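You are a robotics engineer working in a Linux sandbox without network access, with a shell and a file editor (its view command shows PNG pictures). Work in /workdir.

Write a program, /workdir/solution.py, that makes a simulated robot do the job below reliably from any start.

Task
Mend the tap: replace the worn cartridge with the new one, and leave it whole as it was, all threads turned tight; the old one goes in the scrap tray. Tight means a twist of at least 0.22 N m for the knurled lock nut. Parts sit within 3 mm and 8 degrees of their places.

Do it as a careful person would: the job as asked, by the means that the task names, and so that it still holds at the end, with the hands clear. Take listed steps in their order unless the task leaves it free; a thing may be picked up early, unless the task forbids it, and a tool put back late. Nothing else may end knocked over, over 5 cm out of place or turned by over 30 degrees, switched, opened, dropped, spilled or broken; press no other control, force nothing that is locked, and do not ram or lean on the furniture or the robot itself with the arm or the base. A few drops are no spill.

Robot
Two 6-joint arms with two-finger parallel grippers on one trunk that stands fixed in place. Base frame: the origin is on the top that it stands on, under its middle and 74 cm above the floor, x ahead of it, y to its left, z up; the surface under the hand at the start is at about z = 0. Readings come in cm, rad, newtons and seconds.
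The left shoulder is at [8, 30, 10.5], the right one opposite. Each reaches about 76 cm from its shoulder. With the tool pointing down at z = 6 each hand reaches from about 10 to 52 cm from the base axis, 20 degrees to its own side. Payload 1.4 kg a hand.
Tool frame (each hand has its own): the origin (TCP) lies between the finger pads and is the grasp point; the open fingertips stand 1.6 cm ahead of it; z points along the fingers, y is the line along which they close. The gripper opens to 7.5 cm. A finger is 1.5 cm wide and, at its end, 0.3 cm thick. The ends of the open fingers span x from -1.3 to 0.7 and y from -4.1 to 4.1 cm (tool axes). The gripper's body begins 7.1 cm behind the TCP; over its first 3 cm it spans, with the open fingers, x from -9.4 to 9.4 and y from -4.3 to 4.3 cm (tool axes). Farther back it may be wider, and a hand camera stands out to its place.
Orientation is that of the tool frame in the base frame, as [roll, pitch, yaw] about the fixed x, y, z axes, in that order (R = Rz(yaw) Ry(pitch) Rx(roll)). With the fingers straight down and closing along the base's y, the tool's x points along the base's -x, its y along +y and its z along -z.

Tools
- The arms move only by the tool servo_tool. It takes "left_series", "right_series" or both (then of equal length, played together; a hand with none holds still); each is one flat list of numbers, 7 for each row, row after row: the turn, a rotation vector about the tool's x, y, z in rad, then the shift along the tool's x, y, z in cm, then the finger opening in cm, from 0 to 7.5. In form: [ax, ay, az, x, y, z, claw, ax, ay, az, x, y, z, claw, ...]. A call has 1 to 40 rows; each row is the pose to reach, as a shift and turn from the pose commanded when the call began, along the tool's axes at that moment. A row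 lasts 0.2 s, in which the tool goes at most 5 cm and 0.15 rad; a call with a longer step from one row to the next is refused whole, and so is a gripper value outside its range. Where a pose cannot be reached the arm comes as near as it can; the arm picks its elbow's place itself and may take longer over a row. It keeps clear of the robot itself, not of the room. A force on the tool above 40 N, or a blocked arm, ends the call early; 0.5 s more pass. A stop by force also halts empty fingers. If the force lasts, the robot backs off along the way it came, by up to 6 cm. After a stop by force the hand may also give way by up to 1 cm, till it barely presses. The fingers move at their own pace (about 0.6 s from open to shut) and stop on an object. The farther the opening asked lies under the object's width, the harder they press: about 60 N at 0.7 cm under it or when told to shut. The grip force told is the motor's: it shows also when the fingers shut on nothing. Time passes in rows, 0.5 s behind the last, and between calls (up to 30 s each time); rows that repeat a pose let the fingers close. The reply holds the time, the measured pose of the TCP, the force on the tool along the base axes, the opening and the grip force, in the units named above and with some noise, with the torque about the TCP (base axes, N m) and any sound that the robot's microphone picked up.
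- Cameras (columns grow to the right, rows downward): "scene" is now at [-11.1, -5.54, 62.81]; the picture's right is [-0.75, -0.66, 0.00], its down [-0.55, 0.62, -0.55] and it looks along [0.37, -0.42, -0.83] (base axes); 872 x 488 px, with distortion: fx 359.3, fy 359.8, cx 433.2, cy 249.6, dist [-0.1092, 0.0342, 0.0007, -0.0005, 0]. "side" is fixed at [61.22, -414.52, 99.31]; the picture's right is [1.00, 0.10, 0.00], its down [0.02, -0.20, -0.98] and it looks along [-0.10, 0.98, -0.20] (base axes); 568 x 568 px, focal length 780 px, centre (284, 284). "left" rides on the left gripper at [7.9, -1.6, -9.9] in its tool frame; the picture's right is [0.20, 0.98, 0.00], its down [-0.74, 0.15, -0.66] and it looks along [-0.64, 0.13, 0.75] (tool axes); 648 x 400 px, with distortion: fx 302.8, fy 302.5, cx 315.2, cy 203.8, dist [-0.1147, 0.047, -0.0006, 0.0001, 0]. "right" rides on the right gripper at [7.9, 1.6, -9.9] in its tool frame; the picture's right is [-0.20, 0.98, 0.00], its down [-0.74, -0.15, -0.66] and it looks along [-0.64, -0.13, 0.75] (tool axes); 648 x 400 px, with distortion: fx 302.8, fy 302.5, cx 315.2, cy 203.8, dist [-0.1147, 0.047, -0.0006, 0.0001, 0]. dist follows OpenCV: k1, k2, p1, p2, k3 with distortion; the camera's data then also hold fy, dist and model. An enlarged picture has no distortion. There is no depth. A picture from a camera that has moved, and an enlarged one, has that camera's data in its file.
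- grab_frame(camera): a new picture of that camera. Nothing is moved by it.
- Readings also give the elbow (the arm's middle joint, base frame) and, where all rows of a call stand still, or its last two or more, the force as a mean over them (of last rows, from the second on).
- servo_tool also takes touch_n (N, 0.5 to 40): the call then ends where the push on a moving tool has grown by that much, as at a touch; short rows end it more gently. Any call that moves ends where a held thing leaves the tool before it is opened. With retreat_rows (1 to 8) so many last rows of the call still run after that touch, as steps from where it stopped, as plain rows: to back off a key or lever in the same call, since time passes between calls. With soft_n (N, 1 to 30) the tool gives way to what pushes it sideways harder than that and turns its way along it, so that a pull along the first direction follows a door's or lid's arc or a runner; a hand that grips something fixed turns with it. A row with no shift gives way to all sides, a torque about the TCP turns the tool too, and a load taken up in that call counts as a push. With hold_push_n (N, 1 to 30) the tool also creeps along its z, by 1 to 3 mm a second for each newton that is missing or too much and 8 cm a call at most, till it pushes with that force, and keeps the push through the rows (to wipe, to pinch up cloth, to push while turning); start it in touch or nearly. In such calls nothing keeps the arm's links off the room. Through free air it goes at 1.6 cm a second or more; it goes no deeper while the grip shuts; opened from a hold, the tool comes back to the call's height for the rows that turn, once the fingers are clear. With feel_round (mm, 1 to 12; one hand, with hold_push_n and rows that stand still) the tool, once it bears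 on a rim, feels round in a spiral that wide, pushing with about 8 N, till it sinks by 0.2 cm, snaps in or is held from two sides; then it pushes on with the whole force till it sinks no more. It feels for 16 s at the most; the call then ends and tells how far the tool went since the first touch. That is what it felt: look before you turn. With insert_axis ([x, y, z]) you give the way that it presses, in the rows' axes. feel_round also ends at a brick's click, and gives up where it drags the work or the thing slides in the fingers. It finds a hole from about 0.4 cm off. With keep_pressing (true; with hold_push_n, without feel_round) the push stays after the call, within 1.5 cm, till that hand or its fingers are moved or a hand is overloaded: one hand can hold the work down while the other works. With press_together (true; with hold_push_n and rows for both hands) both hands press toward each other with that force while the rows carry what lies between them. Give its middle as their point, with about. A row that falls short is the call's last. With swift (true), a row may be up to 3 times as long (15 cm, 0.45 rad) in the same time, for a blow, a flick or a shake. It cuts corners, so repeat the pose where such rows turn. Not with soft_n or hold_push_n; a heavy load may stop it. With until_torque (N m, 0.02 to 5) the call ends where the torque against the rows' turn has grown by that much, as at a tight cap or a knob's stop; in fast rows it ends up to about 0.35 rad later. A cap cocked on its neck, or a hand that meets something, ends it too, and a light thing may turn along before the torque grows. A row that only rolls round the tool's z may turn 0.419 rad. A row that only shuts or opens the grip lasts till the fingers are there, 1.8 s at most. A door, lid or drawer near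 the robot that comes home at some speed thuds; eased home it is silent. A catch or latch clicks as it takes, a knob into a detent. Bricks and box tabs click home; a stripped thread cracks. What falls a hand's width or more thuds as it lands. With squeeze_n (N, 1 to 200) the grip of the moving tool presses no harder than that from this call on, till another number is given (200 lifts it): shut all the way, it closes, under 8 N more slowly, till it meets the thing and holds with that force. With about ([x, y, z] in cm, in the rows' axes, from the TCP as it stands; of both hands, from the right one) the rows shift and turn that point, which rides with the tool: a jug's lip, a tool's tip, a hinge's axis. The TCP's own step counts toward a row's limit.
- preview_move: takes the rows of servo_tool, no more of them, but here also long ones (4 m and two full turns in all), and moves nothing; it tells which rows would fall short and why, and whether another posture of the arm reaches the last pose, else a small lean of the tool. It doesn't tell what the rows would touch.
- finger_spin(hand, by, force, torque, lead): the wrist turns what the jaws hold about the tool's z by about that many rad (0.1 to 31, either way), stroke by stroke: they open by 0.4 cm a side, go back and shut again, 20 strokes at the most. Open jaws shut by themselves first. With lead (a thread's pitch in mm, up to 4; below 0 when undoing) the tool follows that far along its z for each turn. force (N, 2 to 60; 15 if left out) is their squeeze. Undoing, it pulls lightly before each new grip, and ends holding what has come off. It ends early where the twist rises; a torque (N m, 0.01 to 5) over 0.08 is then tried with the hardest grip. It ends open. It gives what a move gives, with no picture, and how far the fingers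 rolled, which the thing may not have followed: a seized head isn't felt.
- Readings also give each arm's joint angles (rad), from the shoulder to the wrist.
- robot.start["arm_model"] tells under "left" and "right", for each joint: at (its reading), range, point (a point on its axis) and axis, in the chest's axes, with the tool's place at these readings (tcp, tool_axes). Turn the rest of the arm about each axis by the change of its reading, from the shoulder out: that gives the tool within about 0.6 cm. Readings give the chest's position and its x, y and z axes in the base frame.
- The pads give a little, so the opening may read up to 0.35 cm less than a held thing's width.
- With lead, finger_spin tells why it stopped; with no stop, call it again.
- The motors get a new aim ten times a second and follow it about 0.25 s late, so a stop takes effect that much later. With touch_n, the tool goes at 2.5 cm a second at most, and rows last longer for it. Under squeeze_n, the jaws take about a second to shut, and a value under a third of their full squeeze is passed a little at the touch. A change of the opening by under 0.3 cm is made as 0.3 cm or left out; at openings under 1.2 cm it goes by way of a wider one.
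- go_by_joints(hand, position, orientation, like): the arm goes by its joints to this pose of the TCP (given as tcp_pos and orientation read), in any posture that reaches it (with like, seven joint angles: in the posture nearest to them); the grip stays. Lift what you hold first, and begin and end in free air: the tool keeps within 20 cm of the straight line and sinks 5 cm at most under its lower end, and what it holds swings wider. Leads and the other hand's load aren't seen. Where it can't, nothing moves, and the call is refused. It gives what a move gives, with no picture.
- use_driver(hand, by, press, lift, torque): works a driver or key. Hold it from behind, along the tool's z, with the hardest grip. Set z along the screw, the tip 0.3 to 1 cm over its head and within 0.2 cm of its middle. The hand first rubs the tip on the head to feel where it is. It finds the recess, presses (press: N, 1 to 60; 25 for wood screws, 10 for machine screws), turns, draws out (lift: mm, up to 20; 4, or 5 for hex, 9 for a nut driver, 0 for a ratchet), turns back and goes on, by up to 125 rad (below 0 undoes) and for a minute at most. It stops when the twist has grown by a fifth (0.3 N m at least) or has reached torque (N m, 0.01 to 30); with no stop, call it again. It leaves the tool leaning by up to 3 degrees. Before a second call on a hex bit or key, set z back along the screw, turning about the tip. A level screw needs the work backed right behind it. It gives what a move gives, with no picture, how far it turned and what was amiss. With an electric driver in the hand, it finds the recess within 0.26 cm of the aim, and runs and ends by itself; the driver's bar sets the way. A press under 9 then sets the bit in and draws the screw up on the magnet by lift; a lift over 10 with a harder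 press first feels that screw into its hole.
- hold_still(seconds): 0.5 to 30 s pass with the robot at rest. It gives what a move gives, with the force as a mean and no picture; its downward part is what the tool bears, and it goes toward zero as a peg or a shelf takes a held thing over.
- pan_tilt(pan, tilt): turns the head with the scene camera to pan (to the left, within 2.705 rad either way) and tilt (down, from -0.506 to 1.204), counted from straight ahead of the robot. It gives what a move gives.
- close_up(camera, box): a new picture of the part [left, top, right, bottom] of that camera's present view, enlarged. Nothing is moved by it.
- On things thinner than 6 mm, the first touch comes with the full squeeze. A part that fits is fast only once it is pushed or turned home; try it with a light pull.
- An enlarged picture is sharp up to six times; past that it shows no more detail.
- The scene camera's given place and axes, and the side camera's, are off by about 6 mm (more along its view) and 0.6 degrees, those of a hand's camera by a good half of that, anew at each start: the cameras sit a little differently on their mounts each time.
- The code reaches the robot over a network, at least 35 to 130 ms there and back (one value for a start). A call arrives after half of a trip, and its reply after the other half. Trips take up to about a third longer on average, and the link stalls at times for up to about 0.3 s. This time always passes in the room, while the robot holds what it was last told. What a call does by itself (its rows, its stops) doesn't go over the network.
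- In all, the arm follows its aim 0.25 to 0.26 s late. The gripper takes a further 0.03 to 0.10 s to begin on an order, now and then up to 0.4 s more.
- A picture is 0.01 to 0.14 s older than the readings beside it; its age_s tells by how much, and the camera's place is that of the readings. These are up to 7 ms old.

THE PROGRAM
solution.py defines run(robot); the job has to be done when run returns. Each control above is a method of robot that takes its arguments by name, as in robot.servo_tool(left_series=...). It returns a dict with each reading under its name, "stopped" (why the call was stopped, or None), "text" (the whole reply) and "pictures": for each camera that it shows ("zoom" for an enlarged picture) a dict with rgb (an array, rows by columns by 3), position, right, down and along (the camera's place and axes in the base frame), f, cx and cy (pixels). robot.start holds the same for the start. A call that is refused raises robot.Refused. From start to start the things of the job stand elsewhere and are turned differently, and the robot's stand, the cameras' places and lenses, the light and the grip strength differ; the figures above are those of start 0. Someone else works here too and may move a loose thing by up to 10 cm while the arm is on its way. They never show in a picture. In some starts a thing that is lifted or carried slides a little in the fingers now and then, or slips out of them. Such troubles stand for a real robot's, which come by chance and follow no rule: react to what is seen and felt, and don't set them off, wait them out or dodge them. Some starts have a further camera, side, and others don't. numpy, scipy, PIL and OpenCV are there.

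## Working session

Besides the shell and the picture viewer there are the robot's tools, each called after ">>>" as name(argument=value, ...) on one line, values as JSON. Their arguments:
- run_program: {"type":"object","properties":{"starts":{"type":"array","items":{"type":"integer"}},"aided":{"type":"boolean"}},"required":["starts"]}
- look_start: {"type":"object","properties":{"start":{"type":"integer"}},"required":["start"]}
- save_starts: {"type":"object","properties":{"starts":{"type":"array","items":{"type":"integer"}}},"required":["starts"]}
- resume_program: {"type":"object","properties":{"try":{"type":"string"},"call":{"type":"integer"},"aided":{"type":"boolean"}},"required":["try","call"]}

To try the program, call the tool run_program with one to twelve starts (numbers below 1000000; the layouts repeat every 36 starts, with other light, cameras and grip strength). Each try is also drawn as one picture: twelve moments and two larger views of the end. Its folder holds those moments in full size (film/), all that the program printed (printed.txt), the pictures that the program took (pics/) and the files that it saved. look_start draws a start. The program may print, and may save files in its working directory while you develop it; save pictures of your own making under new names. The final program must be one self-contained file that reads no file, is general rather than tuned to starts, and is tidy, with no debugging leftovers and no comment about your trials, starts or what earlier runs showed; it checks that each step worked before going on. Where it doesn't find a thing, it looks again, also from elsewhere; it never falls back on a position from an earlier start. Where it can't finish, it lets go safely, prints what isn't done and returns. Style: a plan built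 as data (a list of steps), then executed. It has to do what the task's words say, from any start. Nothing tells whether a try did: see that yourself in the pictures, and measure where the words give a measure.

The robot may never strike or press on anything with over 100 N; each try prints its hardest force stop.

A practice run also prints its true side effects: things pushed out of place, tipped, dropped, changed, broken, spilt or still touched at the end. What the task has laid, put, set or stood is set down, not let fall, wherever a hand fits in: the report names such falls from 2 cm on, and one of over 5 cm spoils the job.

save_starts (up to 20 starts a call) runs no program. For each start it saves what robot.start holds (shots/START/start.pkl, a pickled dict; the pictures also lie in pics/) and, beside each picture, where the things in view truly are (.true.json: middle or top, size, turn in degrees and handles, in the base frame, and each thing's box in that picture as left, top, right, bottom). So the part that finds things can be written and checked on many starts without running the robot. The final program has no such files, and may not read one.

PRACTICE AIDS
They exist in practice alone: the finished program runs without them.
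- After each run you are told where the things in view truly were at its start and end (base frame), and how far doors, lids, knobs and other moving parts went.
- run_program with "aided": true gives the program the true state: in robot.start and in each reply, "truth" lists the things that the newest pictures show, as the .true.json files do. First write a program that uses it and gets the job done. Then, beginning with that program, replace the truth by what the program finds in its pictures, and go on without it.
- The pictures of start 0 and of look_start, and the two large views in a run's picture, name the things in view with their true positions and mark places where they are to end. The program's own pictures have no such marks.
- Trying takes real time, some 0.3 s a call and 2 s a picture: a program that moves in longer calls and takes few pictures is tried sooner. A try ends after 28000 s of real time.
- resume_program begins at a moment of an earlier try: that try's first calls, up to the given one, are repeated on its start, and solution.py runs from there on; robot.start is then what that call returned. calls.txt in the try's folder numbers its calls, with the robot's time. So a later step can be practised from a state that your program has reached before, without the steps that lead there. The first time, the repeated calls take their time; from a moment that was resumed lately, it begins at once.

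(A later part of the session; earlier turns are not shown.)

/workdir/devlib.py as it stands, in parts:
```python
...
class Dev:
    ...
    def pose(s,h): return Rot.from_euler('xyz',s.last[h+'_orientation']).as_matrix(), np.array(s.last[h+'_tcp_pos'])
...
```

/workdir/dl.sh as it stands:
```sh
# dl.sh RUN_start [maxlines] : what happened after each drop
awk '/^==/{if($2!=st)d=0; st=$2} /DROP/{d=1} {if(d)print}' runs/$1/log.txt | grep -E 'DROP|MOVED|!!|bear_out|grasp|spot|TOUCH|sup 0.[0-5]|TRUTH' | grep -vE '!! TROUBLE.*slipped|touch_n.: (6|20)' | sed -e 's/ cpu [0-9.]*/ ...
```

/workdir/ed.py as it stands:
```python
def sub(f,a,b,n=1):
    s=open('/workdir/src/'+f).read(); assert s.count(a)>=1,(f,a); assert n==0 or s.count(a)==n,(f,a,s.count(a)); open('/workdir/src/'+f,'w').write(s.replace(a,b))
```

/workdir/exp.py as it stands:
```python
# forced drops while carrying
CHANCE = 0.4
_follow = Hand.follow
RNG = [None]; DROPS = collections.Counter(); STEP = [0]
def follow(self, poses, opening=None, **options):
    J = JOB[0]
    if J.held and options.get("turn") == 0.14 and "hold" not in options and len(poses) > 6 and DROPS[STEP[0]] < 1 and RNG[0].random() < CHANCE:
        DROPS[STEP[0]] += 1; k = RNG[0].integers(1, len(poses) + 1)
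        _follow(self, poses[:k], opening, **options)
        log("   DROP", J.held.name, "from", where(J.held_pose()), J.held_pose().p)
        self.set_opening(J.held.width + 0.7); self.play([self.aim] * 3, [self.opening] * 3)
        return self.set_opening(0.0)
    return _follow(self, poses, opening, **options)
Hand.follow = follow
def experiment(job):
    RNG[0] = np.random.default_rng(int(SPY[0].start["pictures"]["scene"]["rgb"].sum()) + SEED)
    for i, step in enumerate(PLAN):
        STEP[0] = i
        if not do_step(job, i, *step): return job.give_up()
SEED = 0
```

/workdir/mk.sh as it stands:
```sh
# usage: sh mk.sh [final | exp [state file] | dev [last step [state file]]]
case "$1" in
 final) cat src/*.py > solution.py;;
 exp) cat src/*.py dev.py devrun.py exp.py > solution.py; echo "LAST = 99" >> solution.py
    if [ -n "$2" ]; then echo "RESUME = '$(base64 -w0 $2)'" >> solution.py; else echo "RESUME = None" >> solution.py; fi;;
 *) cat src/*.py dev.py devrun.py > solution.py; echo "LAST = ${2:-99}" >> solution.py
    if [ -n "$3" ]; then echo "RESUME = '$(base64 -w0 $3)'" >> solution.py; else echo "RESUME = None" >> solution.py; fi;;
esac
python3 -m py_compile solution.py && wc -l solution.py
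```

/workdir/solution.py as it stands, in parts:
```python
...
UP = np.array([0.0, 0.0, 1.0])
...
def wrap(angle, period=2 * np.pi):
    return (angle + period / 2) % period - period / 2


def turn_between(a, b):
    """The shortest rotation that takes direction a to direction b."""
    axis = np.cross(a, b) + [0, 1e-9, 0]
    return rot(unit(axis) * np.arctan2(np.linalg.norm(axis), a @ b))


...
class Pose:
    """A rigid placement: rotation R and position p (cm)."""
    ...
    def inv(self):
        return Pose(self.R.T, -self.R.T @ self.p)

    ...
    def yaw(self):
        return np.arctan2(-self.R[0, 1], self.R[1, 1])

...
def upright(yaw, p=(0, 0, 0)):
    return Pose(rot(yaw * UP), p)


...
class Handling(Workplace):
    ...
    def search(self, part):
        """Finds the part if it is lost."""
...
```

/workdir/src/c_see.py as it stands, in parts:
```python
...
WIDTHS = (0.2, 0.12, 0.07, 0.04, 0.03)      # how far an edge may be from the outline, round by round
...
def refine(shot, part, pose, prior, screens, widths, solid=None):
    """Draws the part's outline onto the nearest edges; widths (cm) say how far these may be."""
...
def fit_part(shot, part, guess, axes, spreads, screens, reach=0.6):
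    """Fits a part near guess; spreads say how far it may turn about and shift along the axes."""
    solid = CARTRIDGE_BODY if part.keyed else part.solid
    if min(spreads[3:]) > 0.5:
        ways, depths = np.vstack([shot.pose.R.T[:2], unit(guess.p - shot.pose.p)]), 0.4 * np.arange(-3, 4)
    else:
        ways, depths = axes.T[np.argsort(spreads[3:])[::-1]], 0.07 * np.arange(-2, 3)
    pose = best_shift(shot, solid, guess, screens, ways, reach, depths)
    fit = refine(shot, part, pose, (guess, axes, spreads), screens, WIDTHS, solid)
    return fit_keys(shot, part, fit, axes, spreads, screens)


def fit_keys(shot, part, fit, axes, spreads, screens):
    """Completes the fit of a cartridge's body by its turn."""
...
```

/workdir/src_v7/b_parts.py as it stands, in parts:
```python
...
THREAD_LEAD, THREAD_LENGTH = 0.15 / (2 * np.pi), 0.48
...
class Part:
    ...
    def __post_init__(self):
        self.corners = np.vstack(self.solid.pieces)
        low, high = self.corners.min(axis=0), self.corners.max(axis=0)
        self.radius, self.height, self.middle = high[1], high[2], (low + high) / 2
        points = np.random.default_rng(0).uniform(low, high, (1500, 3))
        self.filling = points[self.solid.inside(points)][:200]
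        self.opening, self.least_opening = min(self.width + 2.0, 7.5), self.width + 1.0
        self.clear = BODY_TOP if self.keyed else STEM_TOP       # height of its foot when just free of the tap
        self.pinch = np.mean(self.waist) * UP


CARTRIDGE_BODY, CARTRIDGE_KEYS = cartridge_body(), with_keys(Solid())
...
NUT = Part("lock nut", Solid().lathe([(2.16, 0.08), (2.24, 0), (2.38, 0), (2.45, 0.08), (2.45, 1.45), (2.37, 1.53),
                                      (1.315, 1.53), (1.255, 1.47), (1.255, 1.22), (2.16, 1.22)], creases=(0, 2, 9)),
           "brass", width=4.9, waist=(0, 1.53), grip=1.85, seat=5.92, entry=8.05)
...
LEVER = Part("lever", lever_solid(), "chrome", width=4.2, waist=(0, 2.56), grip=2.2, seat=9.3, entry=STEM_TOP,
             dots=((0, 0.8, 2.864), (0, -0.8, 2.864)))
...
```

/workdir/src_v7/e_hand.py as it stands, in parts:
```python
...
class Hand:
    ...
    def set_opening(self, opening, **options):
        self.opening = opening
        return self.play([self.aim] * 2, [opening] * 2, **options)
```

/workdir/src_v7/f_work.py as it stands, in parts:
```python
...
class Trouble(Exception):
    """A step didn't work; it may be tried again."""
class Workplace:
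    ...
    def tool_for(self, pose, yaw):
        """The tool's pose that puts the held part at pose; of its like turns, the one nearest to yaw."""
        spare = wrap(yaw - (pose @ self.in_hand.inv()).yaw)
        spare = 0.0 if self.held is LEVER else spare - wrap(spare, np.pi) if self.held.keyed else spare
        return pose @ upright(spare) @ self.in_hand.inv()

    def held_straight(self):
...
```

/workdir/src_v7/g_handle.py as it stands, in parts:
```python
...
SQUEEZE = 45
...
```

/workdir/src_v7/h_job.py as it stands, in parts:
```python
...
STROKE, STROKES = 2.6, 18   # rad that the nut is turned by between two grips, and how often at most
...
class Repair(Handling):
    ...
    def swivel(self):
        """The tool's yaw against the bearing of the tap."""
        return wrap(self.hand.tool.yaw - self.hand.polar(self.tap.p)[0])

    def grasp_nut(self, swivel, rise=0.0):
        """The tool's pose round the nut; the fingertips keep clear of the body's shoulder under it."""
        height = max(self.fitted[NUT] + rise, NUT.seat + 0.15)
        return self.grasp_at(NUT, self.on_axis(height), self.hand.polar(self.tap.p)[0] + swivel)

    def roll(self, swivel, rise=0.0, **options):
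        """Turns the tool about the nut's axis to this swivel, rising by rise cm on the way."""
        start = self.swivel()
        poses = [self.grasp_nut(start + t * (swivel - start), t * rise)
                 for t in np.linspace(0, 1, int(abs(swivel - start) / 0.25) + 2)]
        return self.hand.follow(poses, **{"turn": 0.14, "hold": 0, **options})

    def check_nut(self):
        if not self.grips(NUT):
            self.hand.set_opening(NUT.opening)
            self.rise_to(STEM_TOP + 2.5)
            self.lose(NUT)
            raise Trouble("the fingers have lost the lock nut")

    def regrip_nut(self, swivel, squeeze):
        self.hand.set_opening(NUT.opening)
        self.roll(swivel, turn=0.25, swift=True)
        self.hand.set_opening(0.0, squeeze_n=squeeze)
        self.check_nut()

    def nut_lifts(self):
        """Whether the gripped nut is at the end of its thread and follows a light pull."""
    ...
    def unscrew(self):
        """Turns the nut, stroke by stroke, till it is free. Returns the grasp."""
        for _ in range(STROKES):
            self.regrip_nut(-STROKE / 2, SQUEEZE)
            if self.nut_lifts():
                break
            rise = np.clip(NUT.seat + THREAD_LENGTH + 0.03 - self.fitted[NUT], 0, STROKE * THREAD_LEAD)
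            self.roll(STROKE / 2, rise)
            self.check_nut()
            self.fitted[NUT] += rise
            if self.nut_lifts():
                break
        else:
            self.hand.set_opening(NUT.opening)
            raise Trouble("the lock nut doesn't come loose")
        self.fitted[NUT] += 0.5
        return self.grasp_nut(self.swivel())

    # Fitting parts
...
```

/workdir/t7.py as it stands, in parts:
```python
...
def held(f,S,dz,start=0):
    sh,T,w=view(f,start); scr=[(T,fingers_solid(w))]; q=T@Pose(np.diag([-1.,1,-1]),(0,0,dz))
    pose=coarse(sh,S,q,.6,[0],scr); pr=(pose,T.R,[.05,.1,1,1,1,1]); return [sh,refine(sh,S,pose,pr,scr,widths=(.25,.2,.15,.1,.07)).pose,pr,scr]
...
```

```bash
cd /workdir && python3 - <<'E'
from ed import sub
sub('h_job.py','''        for _ in range(STROKES):
            self.regrip_nut(-STROKE / 2, SQUEEZE)
            if self.nut_lifts():
                break
            rise = np.clip(NUT.seat + THREAD_LENGTH + 0.03 - self.fitted[NUT], 0, STROKE * THREAD_LEAD)
            self.roll(STROKE / 2, rise)
            self.check_nut()
            self.fitted[NUT] += rise
            if self.nut_lifts():
                break
        else:
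            self.hand.set_opening(NUT.opening)
            raise Trouble("the lock nut doesn't come loose")
        self.fitted[NUT] += 0.5
        return self.grasp_nut(self.swivel())
''','''        self.regrip_nut(-STROKE / 2, SQUEEZE)
        for stroke in range(STROKES):
            if self.nut_lifts():
                self.fitted[NUT] += 0.5
                return self.grasp_nut(self.swivel())
            if stroke:
                self.regrip_nut(-STROKE / 2, SQUEEZE)
            rise = np.clip(NUT.seat + THREAD_LENGTH + 0.03 - self.fitted[NUT], 0, STROKE * THREAD_LEAD)
            self.roll(STROKE / 2, rise)
            self.check_nut()
            self.fitted[NUT] += rise
        self.hand.set_opening(NUT.opening)
        raise Trouble("the lock nut doesn't come loose")
''')
E
sh mk.sh dev 9 runs/041_start1126/state_09_218.pkl
```

```text
2324 solution.py
```

>>> resume_program(try="041_start1126", call=218, aided=true)

```text
start 1126: the program ran to its end; ended at 387 s after 26 calls; force stops 0; side effects: none; picture: runs/044_start1126/film.png
truly, at the start (base frame, cm): new cartridge middle [34.2, -19.5, 3.8], turned 124.0 degrees; chrome dome cover middle [23.5, -10.0, 7.5], turned -90.0 degrees; tap lever middle [19.9, -10.0, 11.3], turned -90.0 degrees; scrap tray top [27.0, -37.6, 0.4], turned -68.0 degrees; shower head carton middle [50.0, 42.0, 4.0], turned -99.0 degrees; scrap tray middle [27.0, -37.6, 1.4], turned -68.0 degrees; cartridge carton middle [58.0, -41.0, 4.8], turned -99.0 degrees; leaflet middle [58.5, -3.1, 13.3], turned -101.0 degrees; shower hose carton middle [52.0, -62.0, 3.0], turned -99.0 degrees
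truly, at the end (base frame, cm): new cartridge middle [34.2, -19.5, 3.8], turned 124.0 degrees; red heat limit ring middle [33.2, -11.3, 0.5], turned -22.0 degrees; knurled lock nut middle [13.9, 3.6, 0.8], turned 108.0 degrees; chrome dome cover middle [37.5, -31.2, 1.7], turned 132.0 degrees; tap lever middle [10.4, -9.6, 1.9], turned -65.0 degrees; worn cartridge middle [23.6, -10.0, 7.4], turned -90.0 degrees; scrap tray top [27.0, -37.6, 0.4], turned -68.0 degrees; shower head carton middle [50.0, 42.0, 4.0], turned -99.0 degrees; leaflet middle [58.5, -3.1, 13.3], turned -101.0 degrees; scrap tray middle [27.0, -37.6, 1.4], turned -68.0 degrees
```

```bash
cd /workdir && sh mk.sh dev
```

```text
2324 solution.py
```

>>> run_program(starts=[1152,1153,1154,1156,1157,1160,1161,1162,1163,1165,1170,3605], aided=true)

```text
start 1152: the program ran to its end; ended at 560 s after 340 calls; force stops 0; side effects: none; picture: runs/045_start1152/film.png
truly, at the start (base frame, cm): new cartridge middle [33.4, -18.2, 3.8], turned 48.0 degrees; chrome dome cover middle [23.5, -10.0, 7.5], turned -90.0 degrees; tap lever middle [19.9, -10.0, 11.3], turned -90.0 degrees; scrap tray top [28.3, -34.1, 0.4], turned -109.0 degrees; scrap tray middle [28.3, -34.1, 1.4], turned -109.0 degrees; shower head carton middle [50.0, 42.0, 4.0], turned -99.0 degrees; cartridge carton middle [58.0, -41.0, 4.8], turned -99.0 degrees; leaflet middle [53.1, 3.1, 13.3], turned -79.0 degrees; shower hose carton middle [52.0, -62.0, 3.0], turned -99.0 degrees
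truly, at the end (base frame, cm): new cartridge middle [23.5, -10.0, 7.4], turned 89.0 degrees; chrome dome cover middle [23.5, -10.0, 7.5], turned -93.0 degrees; tap lever middle [19.9, -9.9, 11.3], turned -91.0 degrees; worn cartridge middle [28.5, -34.3, 4.2], turned -106.0 degrees; scrap tray top [28.3, -34.1, 0.4], turned -109.0 degrees; shower head carton middle [50.0, 42.0, 4.0], turned -99.0 degrees; scrap tray middle [28.3, -34.1, 1.4], turned -109.0 degrees; leaflet middle [53.1, 3.1, 13.3], turned -79.0 degrees; shower hose carton middle [52.0, -62.0, 3.0], turned -99.0 degrees; cartridge carton middle [58.0, -41.0, 4.8], turned -99.0 degrees

start 1153: the program ran to its end; ended at 683 s after 464 calls; force stops 0; side effects: none; picture: runs/045_start1153/film.png
truly, at the start (base frame, cm): new cartridge middle [34.4, -18.8, 3.8], turned -64.0 degrees; chrome dome cover middle [23.5, -10.0, 7.5], turned -90.0 degrees; tap lever middle [19.9, -10.0, 11.3], turned -90.0 degrees; scrap tray top [36.9, -31.8, 0.4], turned -25.0 degrees; scrap tray middle [36.9, -31.8, 1.4], turned -25.0 degrees; shower head carton middle [50.0, 42.0, 4.0], turned -99.0 degrees; cartridge carton middle [58.0, -41.0, 4.8], turned -99.0 degrees; leaflet middle [58.8, -3.0, 13.3], turned -88.0 degrees; shower hose carton middle [52.0, -62.0, 3.0], turned -99.0 degrees
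truly, at the end (base frame, cm): new cartridge middle [23.5, -10.0, 7.4], turned -91.0 degrees; chrome dome cover middle [23.5, -10.0, 7.5], turned -78.0 degrees; tap lever middle [19.9, -10.0, 11.3], turned -90.0 degrees; worn cartridge middle [37.1, -31.8, 4.2], turned -85.0 degrees; scrap tray top [36.9, -31.8, 0.4], turned -25.0 degrees; shower head carton middle [50.0, 42.0, 4.0], turned -99.0 degrees; scrap tray middle [36.9, -31.8, 1.4], turned -25.0 degrees; shower hose carton middle [52.0, -62.0, 3.0], turned -99.0 degrees; cartridge carton middle [58.0, -41.0, 4.8], turned -99.0 degrees; leaflet middle [58.8, -3.0, 13.3], turned -88.0 degrees

start 1154: the program ran to its end; ended at 597 s after 379 calls; force stops 0; side effects: none; picture: runs/045_start1154/film.png
truly, at the start (base frame, cm): new cartridge middle [34.8, -18.6, 3.8], turned -72.0 degrees; chrome dome cover middle [23.5, -10.0, 7.5], turned -90.0 degrees; tap lever middle [19.9, -10.0, 11.3], turned -90.0 degrees; scrap tray top [21.0, -41.4, 0.4], turned -63.0 degrees; shower head carton middle [50.0, 42.0, 4.0], turned -99.0 degrees; cartridge carton middle [58.0, -41.0, 4.8], turned -99.0 degrees; scrap tray middle [21.0, -41.4, 1.4], turned -63.0 degrees; leaflet middle [56.6, -0.8, 13.3], turned -85.0 degrees; shower hose carton middle [52.0, -62.0, 3.0], turned -99.0 degrees
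truly, at the end (base frame, cm): new cartridge middle [23.5, -9.9, 7.4], turned -90.0 degrees; chrome dome cover middle [23.5, -10.0, 7.5], turned -88.0 degrees; tap lever middle [19.9, -10.0, 11.3], turned -90.0 degrees; worn cartridge middle [20.6, -41.1, 4.2], turned -99.0 degrees; scrap tray top [21.0, -41.4, 0.4], turned -63.0 degrees; scrap tray middle [21.0, -41.4, 1.4], turned -63.0 degrees; shower head carton middle [50.0, 42.0, 4.0], turned -99.0 degrees; leaflet middle [56.6, -0.8, 13.3], turned -85.0 degrees; shower hose carton middle [52.0, -62.0, 3.0], turned -99.0 degrees; cartridge carton middle [58.0, -41.0, 4.8], turned -99.0 degrees

start 1156: the program ran to its end; ended at 556 s after 348 calls; force stops 0; side effects: none; picture: runs/045_start1156/film.png
truly, at the start (base frame, cm): new cartridge middle [32.8, -21.2, 3.8], turned -37.0 degrees; chrome dome cover middle [23.5, -20.0, 7.5], turned -90.0 degrees; tap lever middle [19.9, -20.0, 11.3], turned -90.0 degrees; scrap tray top [16.9, -49.6, 0.4], turned -113.0 degrees; leaflet middle [52.1, -20.7, 13.3], turned -106.0 degrees; shower head carton middle [50.0, 32.0, 4.0], turned -99.0 degrees; cartridge carton middle [58.0, -51.0, 4.8], turned -99.0 degrees; scrap tray middle [16.9, -49.6, 1.4], turned -113.0 degrees
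truly, at the end (base frame, cm): new cartridge middle [23.5, -20.0, 7.4], turned -90.0 degrees; chrome dome cover middle [23.5, -20.0, 7.5], turned -85.0 degrees; tap lever middle [19.9, -20.0, 11.3], turned -90.0 degrees; worn cartridge middle [17.5, -50.7, 4.2], turned -154.0 degrees; scrap tray top [16.9, -49.6, 0.4], turned -113.0 degrees; shower head carton middle [50.0, 32.0, 4.0], turned -99.0 degrees; scrap tray middle [16.9, -49.6, 1.4], turned -113.0 degrees; cartridge carton middle [58.0, -51.0, 4.8], turned -99.0 degrees; leaflet middle [52.1, -20.7, 13.3], turned -106.0 degrees; shower hose carton middle [52.0, -72.0, 3.0], turned -99.0 degrees

start 1157: the program ran to its end; ended at 537 s after 344 calls; force stops 0; side effects: none; picture: runs/045_start1157/film.png
truly, at the start (base frame, cm): new cartridge middle [28.2, -39.2, 3.8], turned -141.0 degrees; chrome dome cover middle [23.5, -20.0, 7.5], turned -90.0 degrees; tap lever middle [19.9, -20.0, 11.3], turned -90.0 degrees; scrap tray top [14.5, -53.4, 0.4], turned -62.0 degrees; shower head carton middle [50.0, 32.0, 4.0], turned -99.0 degrees; leaflet middle [57.4, -21.1, 13.3], turned -102.0 degrees; cartridge carton middle [58.0, -51.0, 4.8], turned -99.0 degrees; scrap tray middle [14.5, -53.4, 1.4], turned -62.0 degrees
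truly, at the end (base frame, cm): new cartridge middle [23.5, -20.0, 7.4], turned -90.0 degrees; chrome dome cover middle [23.5, -20.0, 7.5], turned -92.0 degrees; tap lever middle [19.9, -20.0, 11.3], turned -90.0 degrees; worn cartridge middle [14.3, -53.8, 4.2], turned 162.0 degrees; scrap tray top [14.5, -53.4, 0.4], turned -62.0 degrees; shower head carton middle [50.0, 32.0, 4.0], turned -99.0 degrees; scrap tray middle [14.5, -53.4, 1.4], turned -62.0 degrees; cartridge carton middle [58.0, -51.0, 4.8], turned -99.0 degrees; shower hose carton middle [52.0, -72.0, 3.0], turned -99.0 degrees; leaflet middle [57.4, -21.1, 13.3], turned -102.0 degrees

start 1160: the program ran to its end; ended at 538 s after 342 calls; force stops 0; side effects: none; picture: runs/045_start1160/film.png
truly, at the start (base frame, cm): new cartridge middle [34.9, -24.4, 3.8], turned 130.0 degrees; chrome dome cover middle [23.5, -20.0, 7.5], turned -90.0 degrees; tap lever middle [19.9, -20.0, 11.3], turned -90.0 degrees; scrap tray top [14.6, -53.4, 0.4], turned -53.0 degrees; shower head carton middle [50.0, 32.0, 4.0], turned -99.0 degrees; leaflet middle [58.2, -7.4, 13.3], turned -101.0 degrees; cartridge carton middle [58.0, -51.0, 4.8], turned -99.0 degrees; scrap tray middle [14.6, -53.4, 1.4], turned -53.0 degrees
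truly, at the end (base frame, cm): new cartridge middle [23.5, -20.0, 7.4], turned 90.0 degrees; chrome dome cover middle [23.5, -20.0, 7.5], turned -102.0 degrees; tap lever middle [19.9, -19.9, 11.3], turned -91.0 degrees; worn cartridge middle [13.9, -53.5, 4.2], turned -180.0 degrees; scrap tray top [14.6, -53.4, 0.4], turned -53.0 degrees; shower head carton middle [50.0, 32.0, 4.0], turned -99.0 degrees; scrap tray middle [14.6, -53.4, 1.4], turned -53.0 degrees; cartridge carton middle [58.0, -51.0, 4.8], turned -99.0 degrees; leaflet middle [58.2, -7.4, 13.3], turned -101.0 degrees; shower hose carton middle [52.0, -72.0, 3.0], turned -99.0 degrees

start 1161: the program ran to its end; ended at 538 s after 348 calls; force stops 0; side effects: none; picture: runs/045_start1161/film.png
truly, at the start (base frame, cm): new cartridge middle [34.5, -34.0, 3.8], turned -8.0 degrees; chrome dome cover middle [23.5, -10.0, 7.5], turned -90.0 degrees; tap lever middle [19.9, -10.0, 11.3], turned -90.0 degrees; scrap tray top [23.4, -34.6, 0.4], turned -96.0 degrees; shower head carton middle [50.0, 42.0, 4.0], turned -99.0 degrees; scrap tray middle [23.4, -34.6, 1.4], turned -96.0 degrees; cartridge carton middle [58.0, -41.0, 4.8], turned -99.0 degrees; leaflet middle [52.9, -6.9, 13.3], turned -82.0 degrees; shower hose carton middle [52.0, -62.0, 3.0], turned -99.0 degrees
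truly, at the end (base frame, cm): new cartridge middle [23.5, -10.0, 7.4], turned -90.0 degrees; chrome dome cover middle [23.5, -10.0, 7.5], turned -90.0 degrees; tap lever middle [19.9, -10.0, 11.3], turned -90.0 degrees; worn cartridge middle [23.4, -34.4, 4.2], turned -42.0 degrees; scrap tray top [23.4, -34.6, 0.4], turned -96.0 degrees; shower head carton middle [50.0, 42.0, 4.0], turned -99.0 degrees; scrap tray middle [23.4, -34.6, 1.4], turned -96.0 degrees; shower hose carton middle [52.0, -62.0, 3.0], turned -99.0 degrees; cartridge carton middle [58.0, -41.0, 4.8], turned -99.0 degrees; leaflet middle [52.9, -6.9, 13.3], turned -82.0 degrees

start 1162: the program ran to its end; ended at 573 s after 382 calls; force stops 0; side effects: none; picture: runs/045_start1162/film.png
truly, at the start (base frame, cm): new cartridge middle [34.2, -19.5, 3.8], turned 124.0 degrees; chrome dome cover middle [23.5, -10.0, 7.5], turned -90.0 degrees; tap lever middle [19.9, -10.0, 11.3], turned -90.0 degrees; scrap tray top [27.0, -37.6, 0.4], turned -68.0 degrees; shower head carton middle [50.0, 42.0, 4.0], turned -99.0 degrees; scrap tray middle [27.0, -37.6, 1.4], turned -68.0 degrees; cartridge carton middle [58.0, -41.0, 4.8], turned -99.0 degrees; leaflet middle [58.5, -3.1, 13.3], turned -101.0 degrees; shower hose carton middle [52.0, -62.0, 3.0], turned -99.0 degrees
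truly, at the end (base frame, cm): new cartridge middle [23.5, -10.0, 7.4], turned 90.0 degrees; chrome dome cover middle [23.5, -10.0, 7.5], turned -100.0 degrees; tap lever middle [19.9, -10.0, 11.3], turned -90.0 degrees; worn cartridge middle [27.3, -37.9, 4.2], turned -115.0 degrees; scrap tray top [27.0, -37.6, 0.4], turned -68.0 degrees; scrap tray middle [27.0, -37.6, 1.4], turned -68.0 degrees; shower head carton middle [50.0, 42.0, 4.0], turned -99.0 degrees; shower hose carton middle [52.0, -62.0, 3.0], turned -99.0 degrees; cartridge carton middle [58.0, -41.0, 4.8], turned -99.0 degrees; leaflet middle [58.5, -3.1, 13.3], turned -101.0 degrees

start 1163: the program ran to its end; ended at 576 s after 368 calls; force stops 0; side effects: none; picture: runs/045_start1163/film.png
truly, at the start (base frame, cm): new cartridge middle [38.7, -23.6, 3.8], turned -84.0 degrees; chrome dome cover middle [23.5, -10.0, 7.5], turned -90.0 degrees; tap lever middle [19.9, -10.0, 11.3], turned -90.0 degrees; scrap tray top [30.7, -40.2, 0.4], turned -105.0 degrees; shower head carton middle [50.0, 42.0, 4.0], turned -99.0 degrees; scrap tray middle [30.7, -40.2, 1.4], turned -105.0 degrees; cartridge carton middle [58.0, -41.0, 4.8], turned -99.0 degrees; leaflet middle [55.0, -12.1, 13.3], turned -92.0 degrees; shower hose carton middle [52.0, -62.0, 3.0], turned -99.0 degrees
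truly, at the end (base frame, cm): new cartridge middle [23.5, -10.0, 7.4], turned -90.0 degrees; chrome dome cover middle [23.5, -10.0, 7.5], turned -91.0 degrees; tap lever middle [19.9, -10.0, 11.3], turned -90.0 degrees; worn cartridge middle [30.5, -40.6, 4.2], turned -119.0 degrees; scrap tray top [30.7, -40.2, 0.4], turned -105.0 degrees; scrap tray middle [30.7, -40.2, 1.4], turned -105.0 degrees; shower head carton middle [50.0, 42.0, 4.0], turned -99.0 degrees; shower hose carton middle [52.0, -62.0, 3.0], turned -99.0 degrees; cartridge carton middle [58.0, -41.0, 4.8], turned -99.0 degrees; leaflet middle [55.0, -12.1, 13.3], turned -92.0 degrees

start 1165: the program ran to its end; ended at 576 s after 349 calls; force stops 0; side effects: none; picture: runs/045_start1165/film.png
truly, at the start (base frame, cm): new cartridge middle [14.2, -0.7, 3.8], turned -174.0 degrees; chrome dome cover middle [23.5, -10.0, 7.5], turned -90.0 degrees; tap lever middle [19.9, -10.0, 11.3], turned -90.0 degrees; scrap tray top [25.8, -33.0, 0.4], turned -67.0 degrees; shower head carton middle [50.0, 42.0, 4.0], turned -99.0 degrees; leaflet middle [53.5, -9.7, 13.3], turned -105.0 degrees; scrap tray middle [25.8, -33.0, 1.4], turned -67.0 degrees; cartridge carton middle [58.0, -41.0, 4.8], turned -99.0 degrees; shower hose carton middle [52.0, -62.0, 3.0], turned -99.0 degrees
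truly, at the end (base frame, cm): new cartridge middle [23.4, -10.0, 7.4], turned 90.0 degrees; chrome dome cover middle [23.5, -10.0, 7.5], turned -95.0 degrees; tap lever middle [19.9, -10.0, 11.3], turned -90.0 degrees; worn cartridge middle [25.9, -33.0, 4.2], turned -105.0 degrees; scrap tray top [25.8, -33.0, 0.4], turned -67.0 degrees; shower head carton middle [50.0, 42.0, 4.0], turned -99.0 degrees; scrap tray middle [25.8, -33.0, 1.4], turned -67.0 degrees; shower hose carton middle [52.0, -62.0, 3.0], turned -99.0 degrees; cartridge carton middle [58.0, -41.0, 4.8], turned -99.0 degrees; leaflet middle [53.5, -9.7, 13.3], turned -105.0 degrees

start 1170: the program ran to its end; ended at 568 s after 355 calls; force stops 0; side effects: none; picture: runs/045_start1170/film.png
truly, at the start (base frame, cm): new cartridge middle [29.1, 13.3, 3.8], turned 166.0 degrees; chrome dome cover middle [13.5, 10.0, 7.5], turned -90.0 degrees; tap lever middle [9.9, 10.0, 11.3], turned -90.0 degrees; scrap tray top [15.4, -11.9, 0.4], turned -109.0 degrees; cartridge carton middle [48.0, -21.0, 4.8], turned -99.0 degrees; shower hose carton middle [42.0, -42.0, 3.0], turned -99.0 degrees; leaflet middle [52.2, 8.9, 13.3], turned -89.0 degrees; scrap tray middle [15.4, -11.9, 1.4], turned -109.0 degrees; shower head carton middle [40.0, 62.0, 4.0], turned -99.0 degrees
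truly, at the end (base frame, cm): chrome dome cover middle [13.5, 10.0, 7.5], turned -84.0 degrees; tap lever middle [9.9, 10.0, 11.3], turned -90.0 degrees; worn cartridge middle [16.1, -12.2, 4.2], turned -107.0 degrees; scrap tray top [15.4, -11.9, 0.4], turned -109.0 degrees; cartridge carton middle [48.0, -21.0, 4.8], turned -99.0 degrees; shower hose carton middle [42.0, -42.0, 3.0], turned -99.0 degrees; shower head carton middle [40.0, 62.0, 4.0], turned -99.0 degrees; scrap tray middle [15.4, -11.9, 1.4], turned -109.0 degrees; leaflet middle [52.2, 8.9, 13.3], turned -89.0 degrees

start 3605: the program ran to its end; ended at 592 s after 377 calls; force stops 0; side effects: none; picture: runs/045_start3605/film.png
truly, at the start (base frame, cm): new cartridge middle [28.2, -39.2, 3.8], turned -141.0 degrees; chrome dome cover middle [23.5, -20.0, 7.5], turned -90.0 degrees; tap lever middle [19.9, -20.0, 11.3], turned -90.0 degrees; scrap tray top [14.5, -53.4, 0.4], turned -62.0 degrees; shower head carton middle [50.0, 32.0, 4.0], turned -99.0 degrees; leaflet middle [57.4, -21.1, 13.3], turned -102.0 degrees; cartridge carton middle [58.0, -51.0, 4.8], turned -99.0 degrees; scrap tray middle [14.5, -53.4, 1.4], turned -62.0 degrees
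truly, at the end (base frame, cm): new cartridge middle [23.5, -20.0, 7.4], turned -90.0 degrees; chrome dome cover middle [23.5, -20.0, 7.5], turned -83.0 degrees; tap lever middle [19.9, -20.0, 11.3], turned -90.0 degrees; worn cartridge middle [14.9, -53.9, 4.2], turned -162.0 degrees; scrap tray top [14.5, -53.4, 0.4], turned -62.0 degrees; shower head carton middle [50.0, 32.0, 4.0], turned -99.0 degrees; scrap tray middle [14.5, -53.4, 1.4], turned -62.0 degrees; cartridge carton middle [58.0, -51.0, 4.8], turned -99.0 degrees; leaflet middle [57.4, -21.1, 13.3], turned -102.0 degrees; shower hose carton middle [52.0, -72.0, 3.0], turned -99.0 degrees
```

```bash
cd /workdir; for d in runs/045_*; do echo "$d: $(grep -c '!!' $d/log.txt) $(grep '!!' $d/log.txt | cut -c12-60 | tr '\n' ';') | $(sed -n '/== 12/,$p' $d/log.txt | grep TRUTH | sed -e 's/.*TRUTH//' -e 's/TRUE//' -e 's/ cartridge//' -e 's/\[[0-9.]*, [-0-9.]*, /[/' | tr '\n' ' ')"; done
```

```text
runs/045_start1152: 0  |  new  [7.4] yaw 90.0 tilt 0  lock nut  [6.7] yaw -147.0 tilt 0  red ring  [7.9] yaw -85.0 tilt 0  dome  [7.5] yaw -93.0 tilt 0  lever  [11.3] yaw -91.0 tilt 0 
runs/045_start1153: 0  |  new  [7.4] yaw -91.0 tilt 0  lock nut  [6.7] yaw 125.0 tilt 0  red ring  [7.9] yaw -82.0 tilt 0  dome  [7.5] yaw -78.0 tilt 0  lever  [11.3] yaw -90.0 tilt 0 
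runs/045_start1154: 0  |  new  [7.4] yaw -90.0 tilt 0  lock nut  [6.7] yaw -99.0 tilt 0  red ring  [7.9] yaw -87.0 tilt 0  dome  [7.5] yaw -88.0 tilt 0  lever  [11.3] yaw -90.0 tilt 0 
runs/045_start1156: 0  |  new  [7.4] yaw -90.0 tilt 0  lock nut  [6.7] yaw -122.0 tilt 0  red ring  [7.9] yaw -90.0 tilt 0  dome  [7.5] yaw -85.0 tilt 0  lever  [11.3] yaw -90.0 tilt 0 
runs/045_start1157: 0  |  new  [7.4] yaw -90.0 tilt 0  lock nut  [6.7] yaw -87.0 tilt 0  red ring  [7.9] yaw -85.0 tilt 0  dome  [7.5] yaw -92.0 tilt 0  lever  [11.3] yaw -90.0 tilt 0 
runs/045_start1160: 0  |  new  [7.4] yaw 90.0 tilt 0  lock nut  [6.7] yaw -124.0 tilt 0  red ring  [7.9] yaw -95.0 tilt 0  dome  [7.5] yaw -102.0 tilt 0  lever  [11.3] yaw -91.0 tilt 0 
runs/045_start1161: 0  |  new  [7.4] yaw -90.0 tilt 0  lock nut  [6.7] yaw -118.0 tilt 0  red ring  [7.9] yaw -89.0 tilt 0  dome  [7.5] yaw -90.0 tilt 0  lever  [11.3] yaw -90.0 tilt 0 
runs/045_start1162: 0  |  new  [7.4] yaw 90.0 tilt 0  lock nut  [6.7] yaw -143.0 tilt 0  red ring  [7.9] yaw -89.0 tilt 0  dome  [7.5] yaw -100.0 tilt 0  lever  [11.3] yaw -90.0 tilt 0 
runs/045_start1163: 0  |  new  [7.4] yaw -90.0 tilt 0  lock nut  [6.7] yaw -103.0 tilt 0  red ring  [7.9] yaw -85.0 tilt 0  dome  [7.5] yaw -91.0 tilt 0  lever  [11.3] yaw -90.0 tilt 0 
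runs/045_start1165: 0  |  new  [7.4] yaw 90.0 tilt 0  lock nut  [6.7] yaw -38.0 tilt 0  red ring  [7.9] yaw -91.0 tilt 0  dome  [7.5] yaw -95.0 tilt 0  lever  [11.3] yaw -90.0 tilt 0 
runs/045_start1170: 0  |  new  [7.4] yaw 90.0 tilt 0  lock nut  [6.7] yaw 0.0 tilt 0  red ring  [7.9] yaw -91.0 tilt 0  dome  [7.5] yaw -84.0 tilt 0  lever  [11.3] yaw -90.0 tilt 0 
runs/045_start3605: 0  |  new  [7.4] yaw -90.0 tilt 0  lock nut  [6.7] yaw -96.0 tilt 0  red ring  [7.9] yaw -87.0 tilt 0  dome  [7.5] yaw -83.0 tilt 0  lever  [11.3] yaw -90.0 tilt 0 
```

```bash
cd /workdir && for d in runs/045_*; do echo "$d $(cat $d/printed.txt | tr '\n' ' ' | cut -c1-200)"; done; sed -n '/== 13/,/== 14/p' runs/045_start1152/log.txt | tail -22 | sed -e 's/; the commanded.*//' -e 's/  */ /g' | cut -c1-170
```

```text
runs/045_start1152 
runs/045_start1153 
runs/045_start1154 
runs/045_start1156 
runs/045_start1157 
runs/045_start1160 
runs/045_start1161 
runs/045_start1162 
runs/045_start1163 
runs/045_start1165 
runs/045_start1170 
runs/045_start3605 
227 t412 n2 [-0.06 0.2 7.78] yaw2.15 tilt [-0.5 0.5] F [ 1. 2.3 -0.1] Tz -0.02 w 4.88 17.4 {'squeeze_n': 15} 
228 t417 n20 [0.14 0.02 7.64] yaw-0.41 tilt [ 0.3 -0.1] F [ 3.6 0.8 -0.2] Tz 0.08 w 4.88 17.4 {'until_torque': 0.25} 
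229 t418 n2 [0.13 0.03 7.65] yaw-0.44 tilt [ 0.2 -0.1] F [2.3 1.9 0.6] Tz 0.08 w 6.88 0.2 
230 t421 n12 [-0.09 -0.07 7.79] yaw2.12 tilt [-0.2 -0. ] F [3.5 2.3 0.6] Tz -0.03 w 6.88 0.1 {'swift': True} 
231 t423 n2 [0.02 0.03 7.8 ] yaw2.15 tilt [-0.2 -0.2] F [-3.2 -5.6 0.7] Tz -0.02 w 4.85 18.0 {'squeeze_n': 15} 
232 t427 n20 [0.23 0.4 7.75] yaw0.84 tilt [0.1 1. ] F [-1.7 0.2 0. ] Tz -0.14 w 4.77 12.7 {'until_torque': 0.25} row 12 : the torque grew by the amount asked
233 t428 n2 [0.22 0.3 7.74] yaw0.87 tilt [-0.1 1. ] F [2.1 3.1 1.3] Tz -0.05 w 6.88 0.1 
234 t429 n1 [0.06 0.08 7.87] yaw0.88 tilt [-0.3 0.6] F [2. 3.1 0.2] Tz -0.05 w 6.88 0.1 {'swift': True} 
235 t430 n2 [-0.07 -0.01 7.88] yaw0.89 tilt [-0.4 0.3] F [ 1.7 0.5 -0.1] Tz -0.12 w 4.7 59.6 {'squeeze_n': 60} 
236 t432 n4 [-0.02 -0.05 7.88] yaw0.88 tilt [-0.4 0.3] F [1. 1.4 1.1] Tz 0.12 w 4.7 60.3 
237 t433 n4 [ 0.04 -0.05 7.88] yaw0.88 tilt [-0.5 0.3] F [ 1.1 -0.6 -0.4] Tz 0.36 w 4.7 59.8 
238 t434 n4 [ 0.05 -0.07 7.88] yaw0.86 tilt [-0.4 0.3] F [ 1.9 1.9 -0.3] Tz 0.48 w 4.7 60.5 
239 t436 n4 [ 0.06 -0.06 7.87] yaw0.83 tilt [-0.4 0.3] F [2.8 4.3 2. ] Tz 0.55 w 4.7 59.9 
240 t437 n4 [ 0.07 -0.07 7.88] yaw0.81 tilt [-0.4 0.3] F [ 0.6 3.8 -0.1] Tz 0.67 w 4.7 60.3 
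241 t438 n2 [ 0. -0. 7.86] yaw0.81 tilt [-0.4 0.3] F [3.8 4.4 2.7] Tz 0.15 w 4.7 60.4 
242 t440 n2 [-0.03 -0. 7.86] yaw0.82 tilt [-0.5 0.4] F [-0.8 -0.7 0.3] Tz 0.0 w 6.88 0.1 
243 t442 n10 [ 0.1 -0.14 13.53] yaw0.85 tilt [-0.6 0.2] F [-0.4 -0.7 -2.6] Tz -0.02 w 6.88 0.2 
244 t445 n8 [-0.04 0.01 13.65] yaw0.14 tilt [-0.4 0. ] F [3.7 4.6 1.6] Tz 0.05 w 7.51 0.1 
 see#245 True [0.1 0.25 0.05] [-0.04 0.11 -0.04]
 fit#246 lock nut sup 0.89 tap [-0.03 -0.03 5.96] yaw -2.4 tilt 2.3 | tool [-0.12 -0.17 7.66] [-1.3 1.4] moved 0.05 cpu 0.0
 TRUTH lock nut TRUE [23.5, -10.0, 6.7] yaw -147.0 tilt 0
== 14 put on the red ring 0 call 246 real 890
```

```bash
cd /workdir && python3 - <<'E'
from ed import sub
sub('b_parts.py','''        self.pinch = np.mean(self.waist) * UP
''','''        self.pinch = np.mean(self.waist) * UP
        self.round = not (self.keyed or self.dots)              # its turn about its own axis doesn't show
''')
sub('c_see.py','''    fit = refine(shot, part, pose, (guess, axes, spreads), screens, WIDTHS, solid)
    return fit_keys(''','''    fit = refine(shot, part, pose, (guess, axes, spreads), screens, WIDTHS, solid)
    if part.round:
        return fit._replace(pose=Pose(turn_between(guess.R[:, 2], fit.pose.R[:, 2]) @ guess.R, fit.pose.p))
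    return fit_keys(''')
sub('f_work.py','''        """The tool's pose that puts the held part at pose; of its like turns, the one nearest to yaw."""
        spare = wrap(yaw - (pose @ self.in_hand.inv()).yaw)
        spare = 0.0 if self.held is LEVER else spare - wrap(spare, np.pi) if self.held.keyed else spare
        return pose @ upright(spare) @ self.in_hand.inv()
''','''        """The tool's pose that puts the held part at pose, or in a like turn that brings the tool near to yaw."""
        part, turn = self.held, wrap(yaw - (pose @ self.in_hand.inv()).yaw)
        by_hand = np.clip(turn, -0.2, 0.2) if part.round else wrap(turn, np.pi) if part.keyed else turn
        return pose @ upright(turn - by_hand) @ self.in_hand.inv()
''')
E
sh mk.sh final; python3 - <<'E'
import ast,re,collections
src=open('/workdir/solution.py').read(); tree=ast.parse(src)
words=collections.Counter(re.findall(r'[A-Za-z_][A-Za-z_0-9]*',src))
defs=set()
for n in ast.walk(tree):
    if isinstance(n,(ast.FunctionDef,ast.ClassDef)): defs.add(n.name)
    if isinstance(n,ast.Name) and isinstance(n.ctx,ast.Store): defs.add(n.id)
    if isinstance(n,ast.Attribute) and isinstance(n.ctx,ast.Store): defs.add(n.attr)
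    if isinstance(n,ast.alias): defs.add(n.asname or n.name)
print('once:',[d for d in defs if words[d]<2])
for f in ast.walk(tree):
    if isinstance(f,ast.FunctionDef):
        loads={n.id for n in ast.walk(f) if isinstance(n,ast.Name) and isinstance(n.ctx,ast.Load)}
        stores={n.id for n in ast.walk(f) if isinstance(n,ast.Name) and isinstance(n.ctx,ast.Store)}|{a.arg for a in f.args.args}
        u=[s for s in stores-loads if s not in('_','self')]
        if u: print(f.name,u)
L=src.split('\n'); print('long',[(i+1,len(l)) for i,l in enumerate(L) if len(l)>120])
print([l.strip() for l in L if re.search(r'open\(|truth|print\(|pickle|TODO|trial|start \d',l)])
E
```

```text
2183 solution.py
once: ['__post_init__', 'run', '__matmul__']
blue_things ['labels']
long [(569, 126), (632, 121), (866, 121), (1029, 124), (1317, 123), (1329, 125), (1335, 131), (1339, 127), (1379, 130), (1384, 124), (1431, 125), (1461, 127), (1465, 122), (1475, 121), (1480, 121), (1494, 129), (1549, 121), (1560, 123), (1601, 124), (1675, 130), (1683, 123), (1689, 129), (1780, 122), (1835, 121), (1959, 129), (1966, 126)]
['trials = []', 'trials.append((scores.max(), turned.shifted(shifts[scores.argmax(), 0])))', 'pose = max(trials, key=lambda trial: trial[0])[1]', 'print(f"{what}: {trouble}")', 'print("Not done: " + "; ".join(what for what, *_ in PLAN[done:]) + ".")', 'print("The tap is mended.")']
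```

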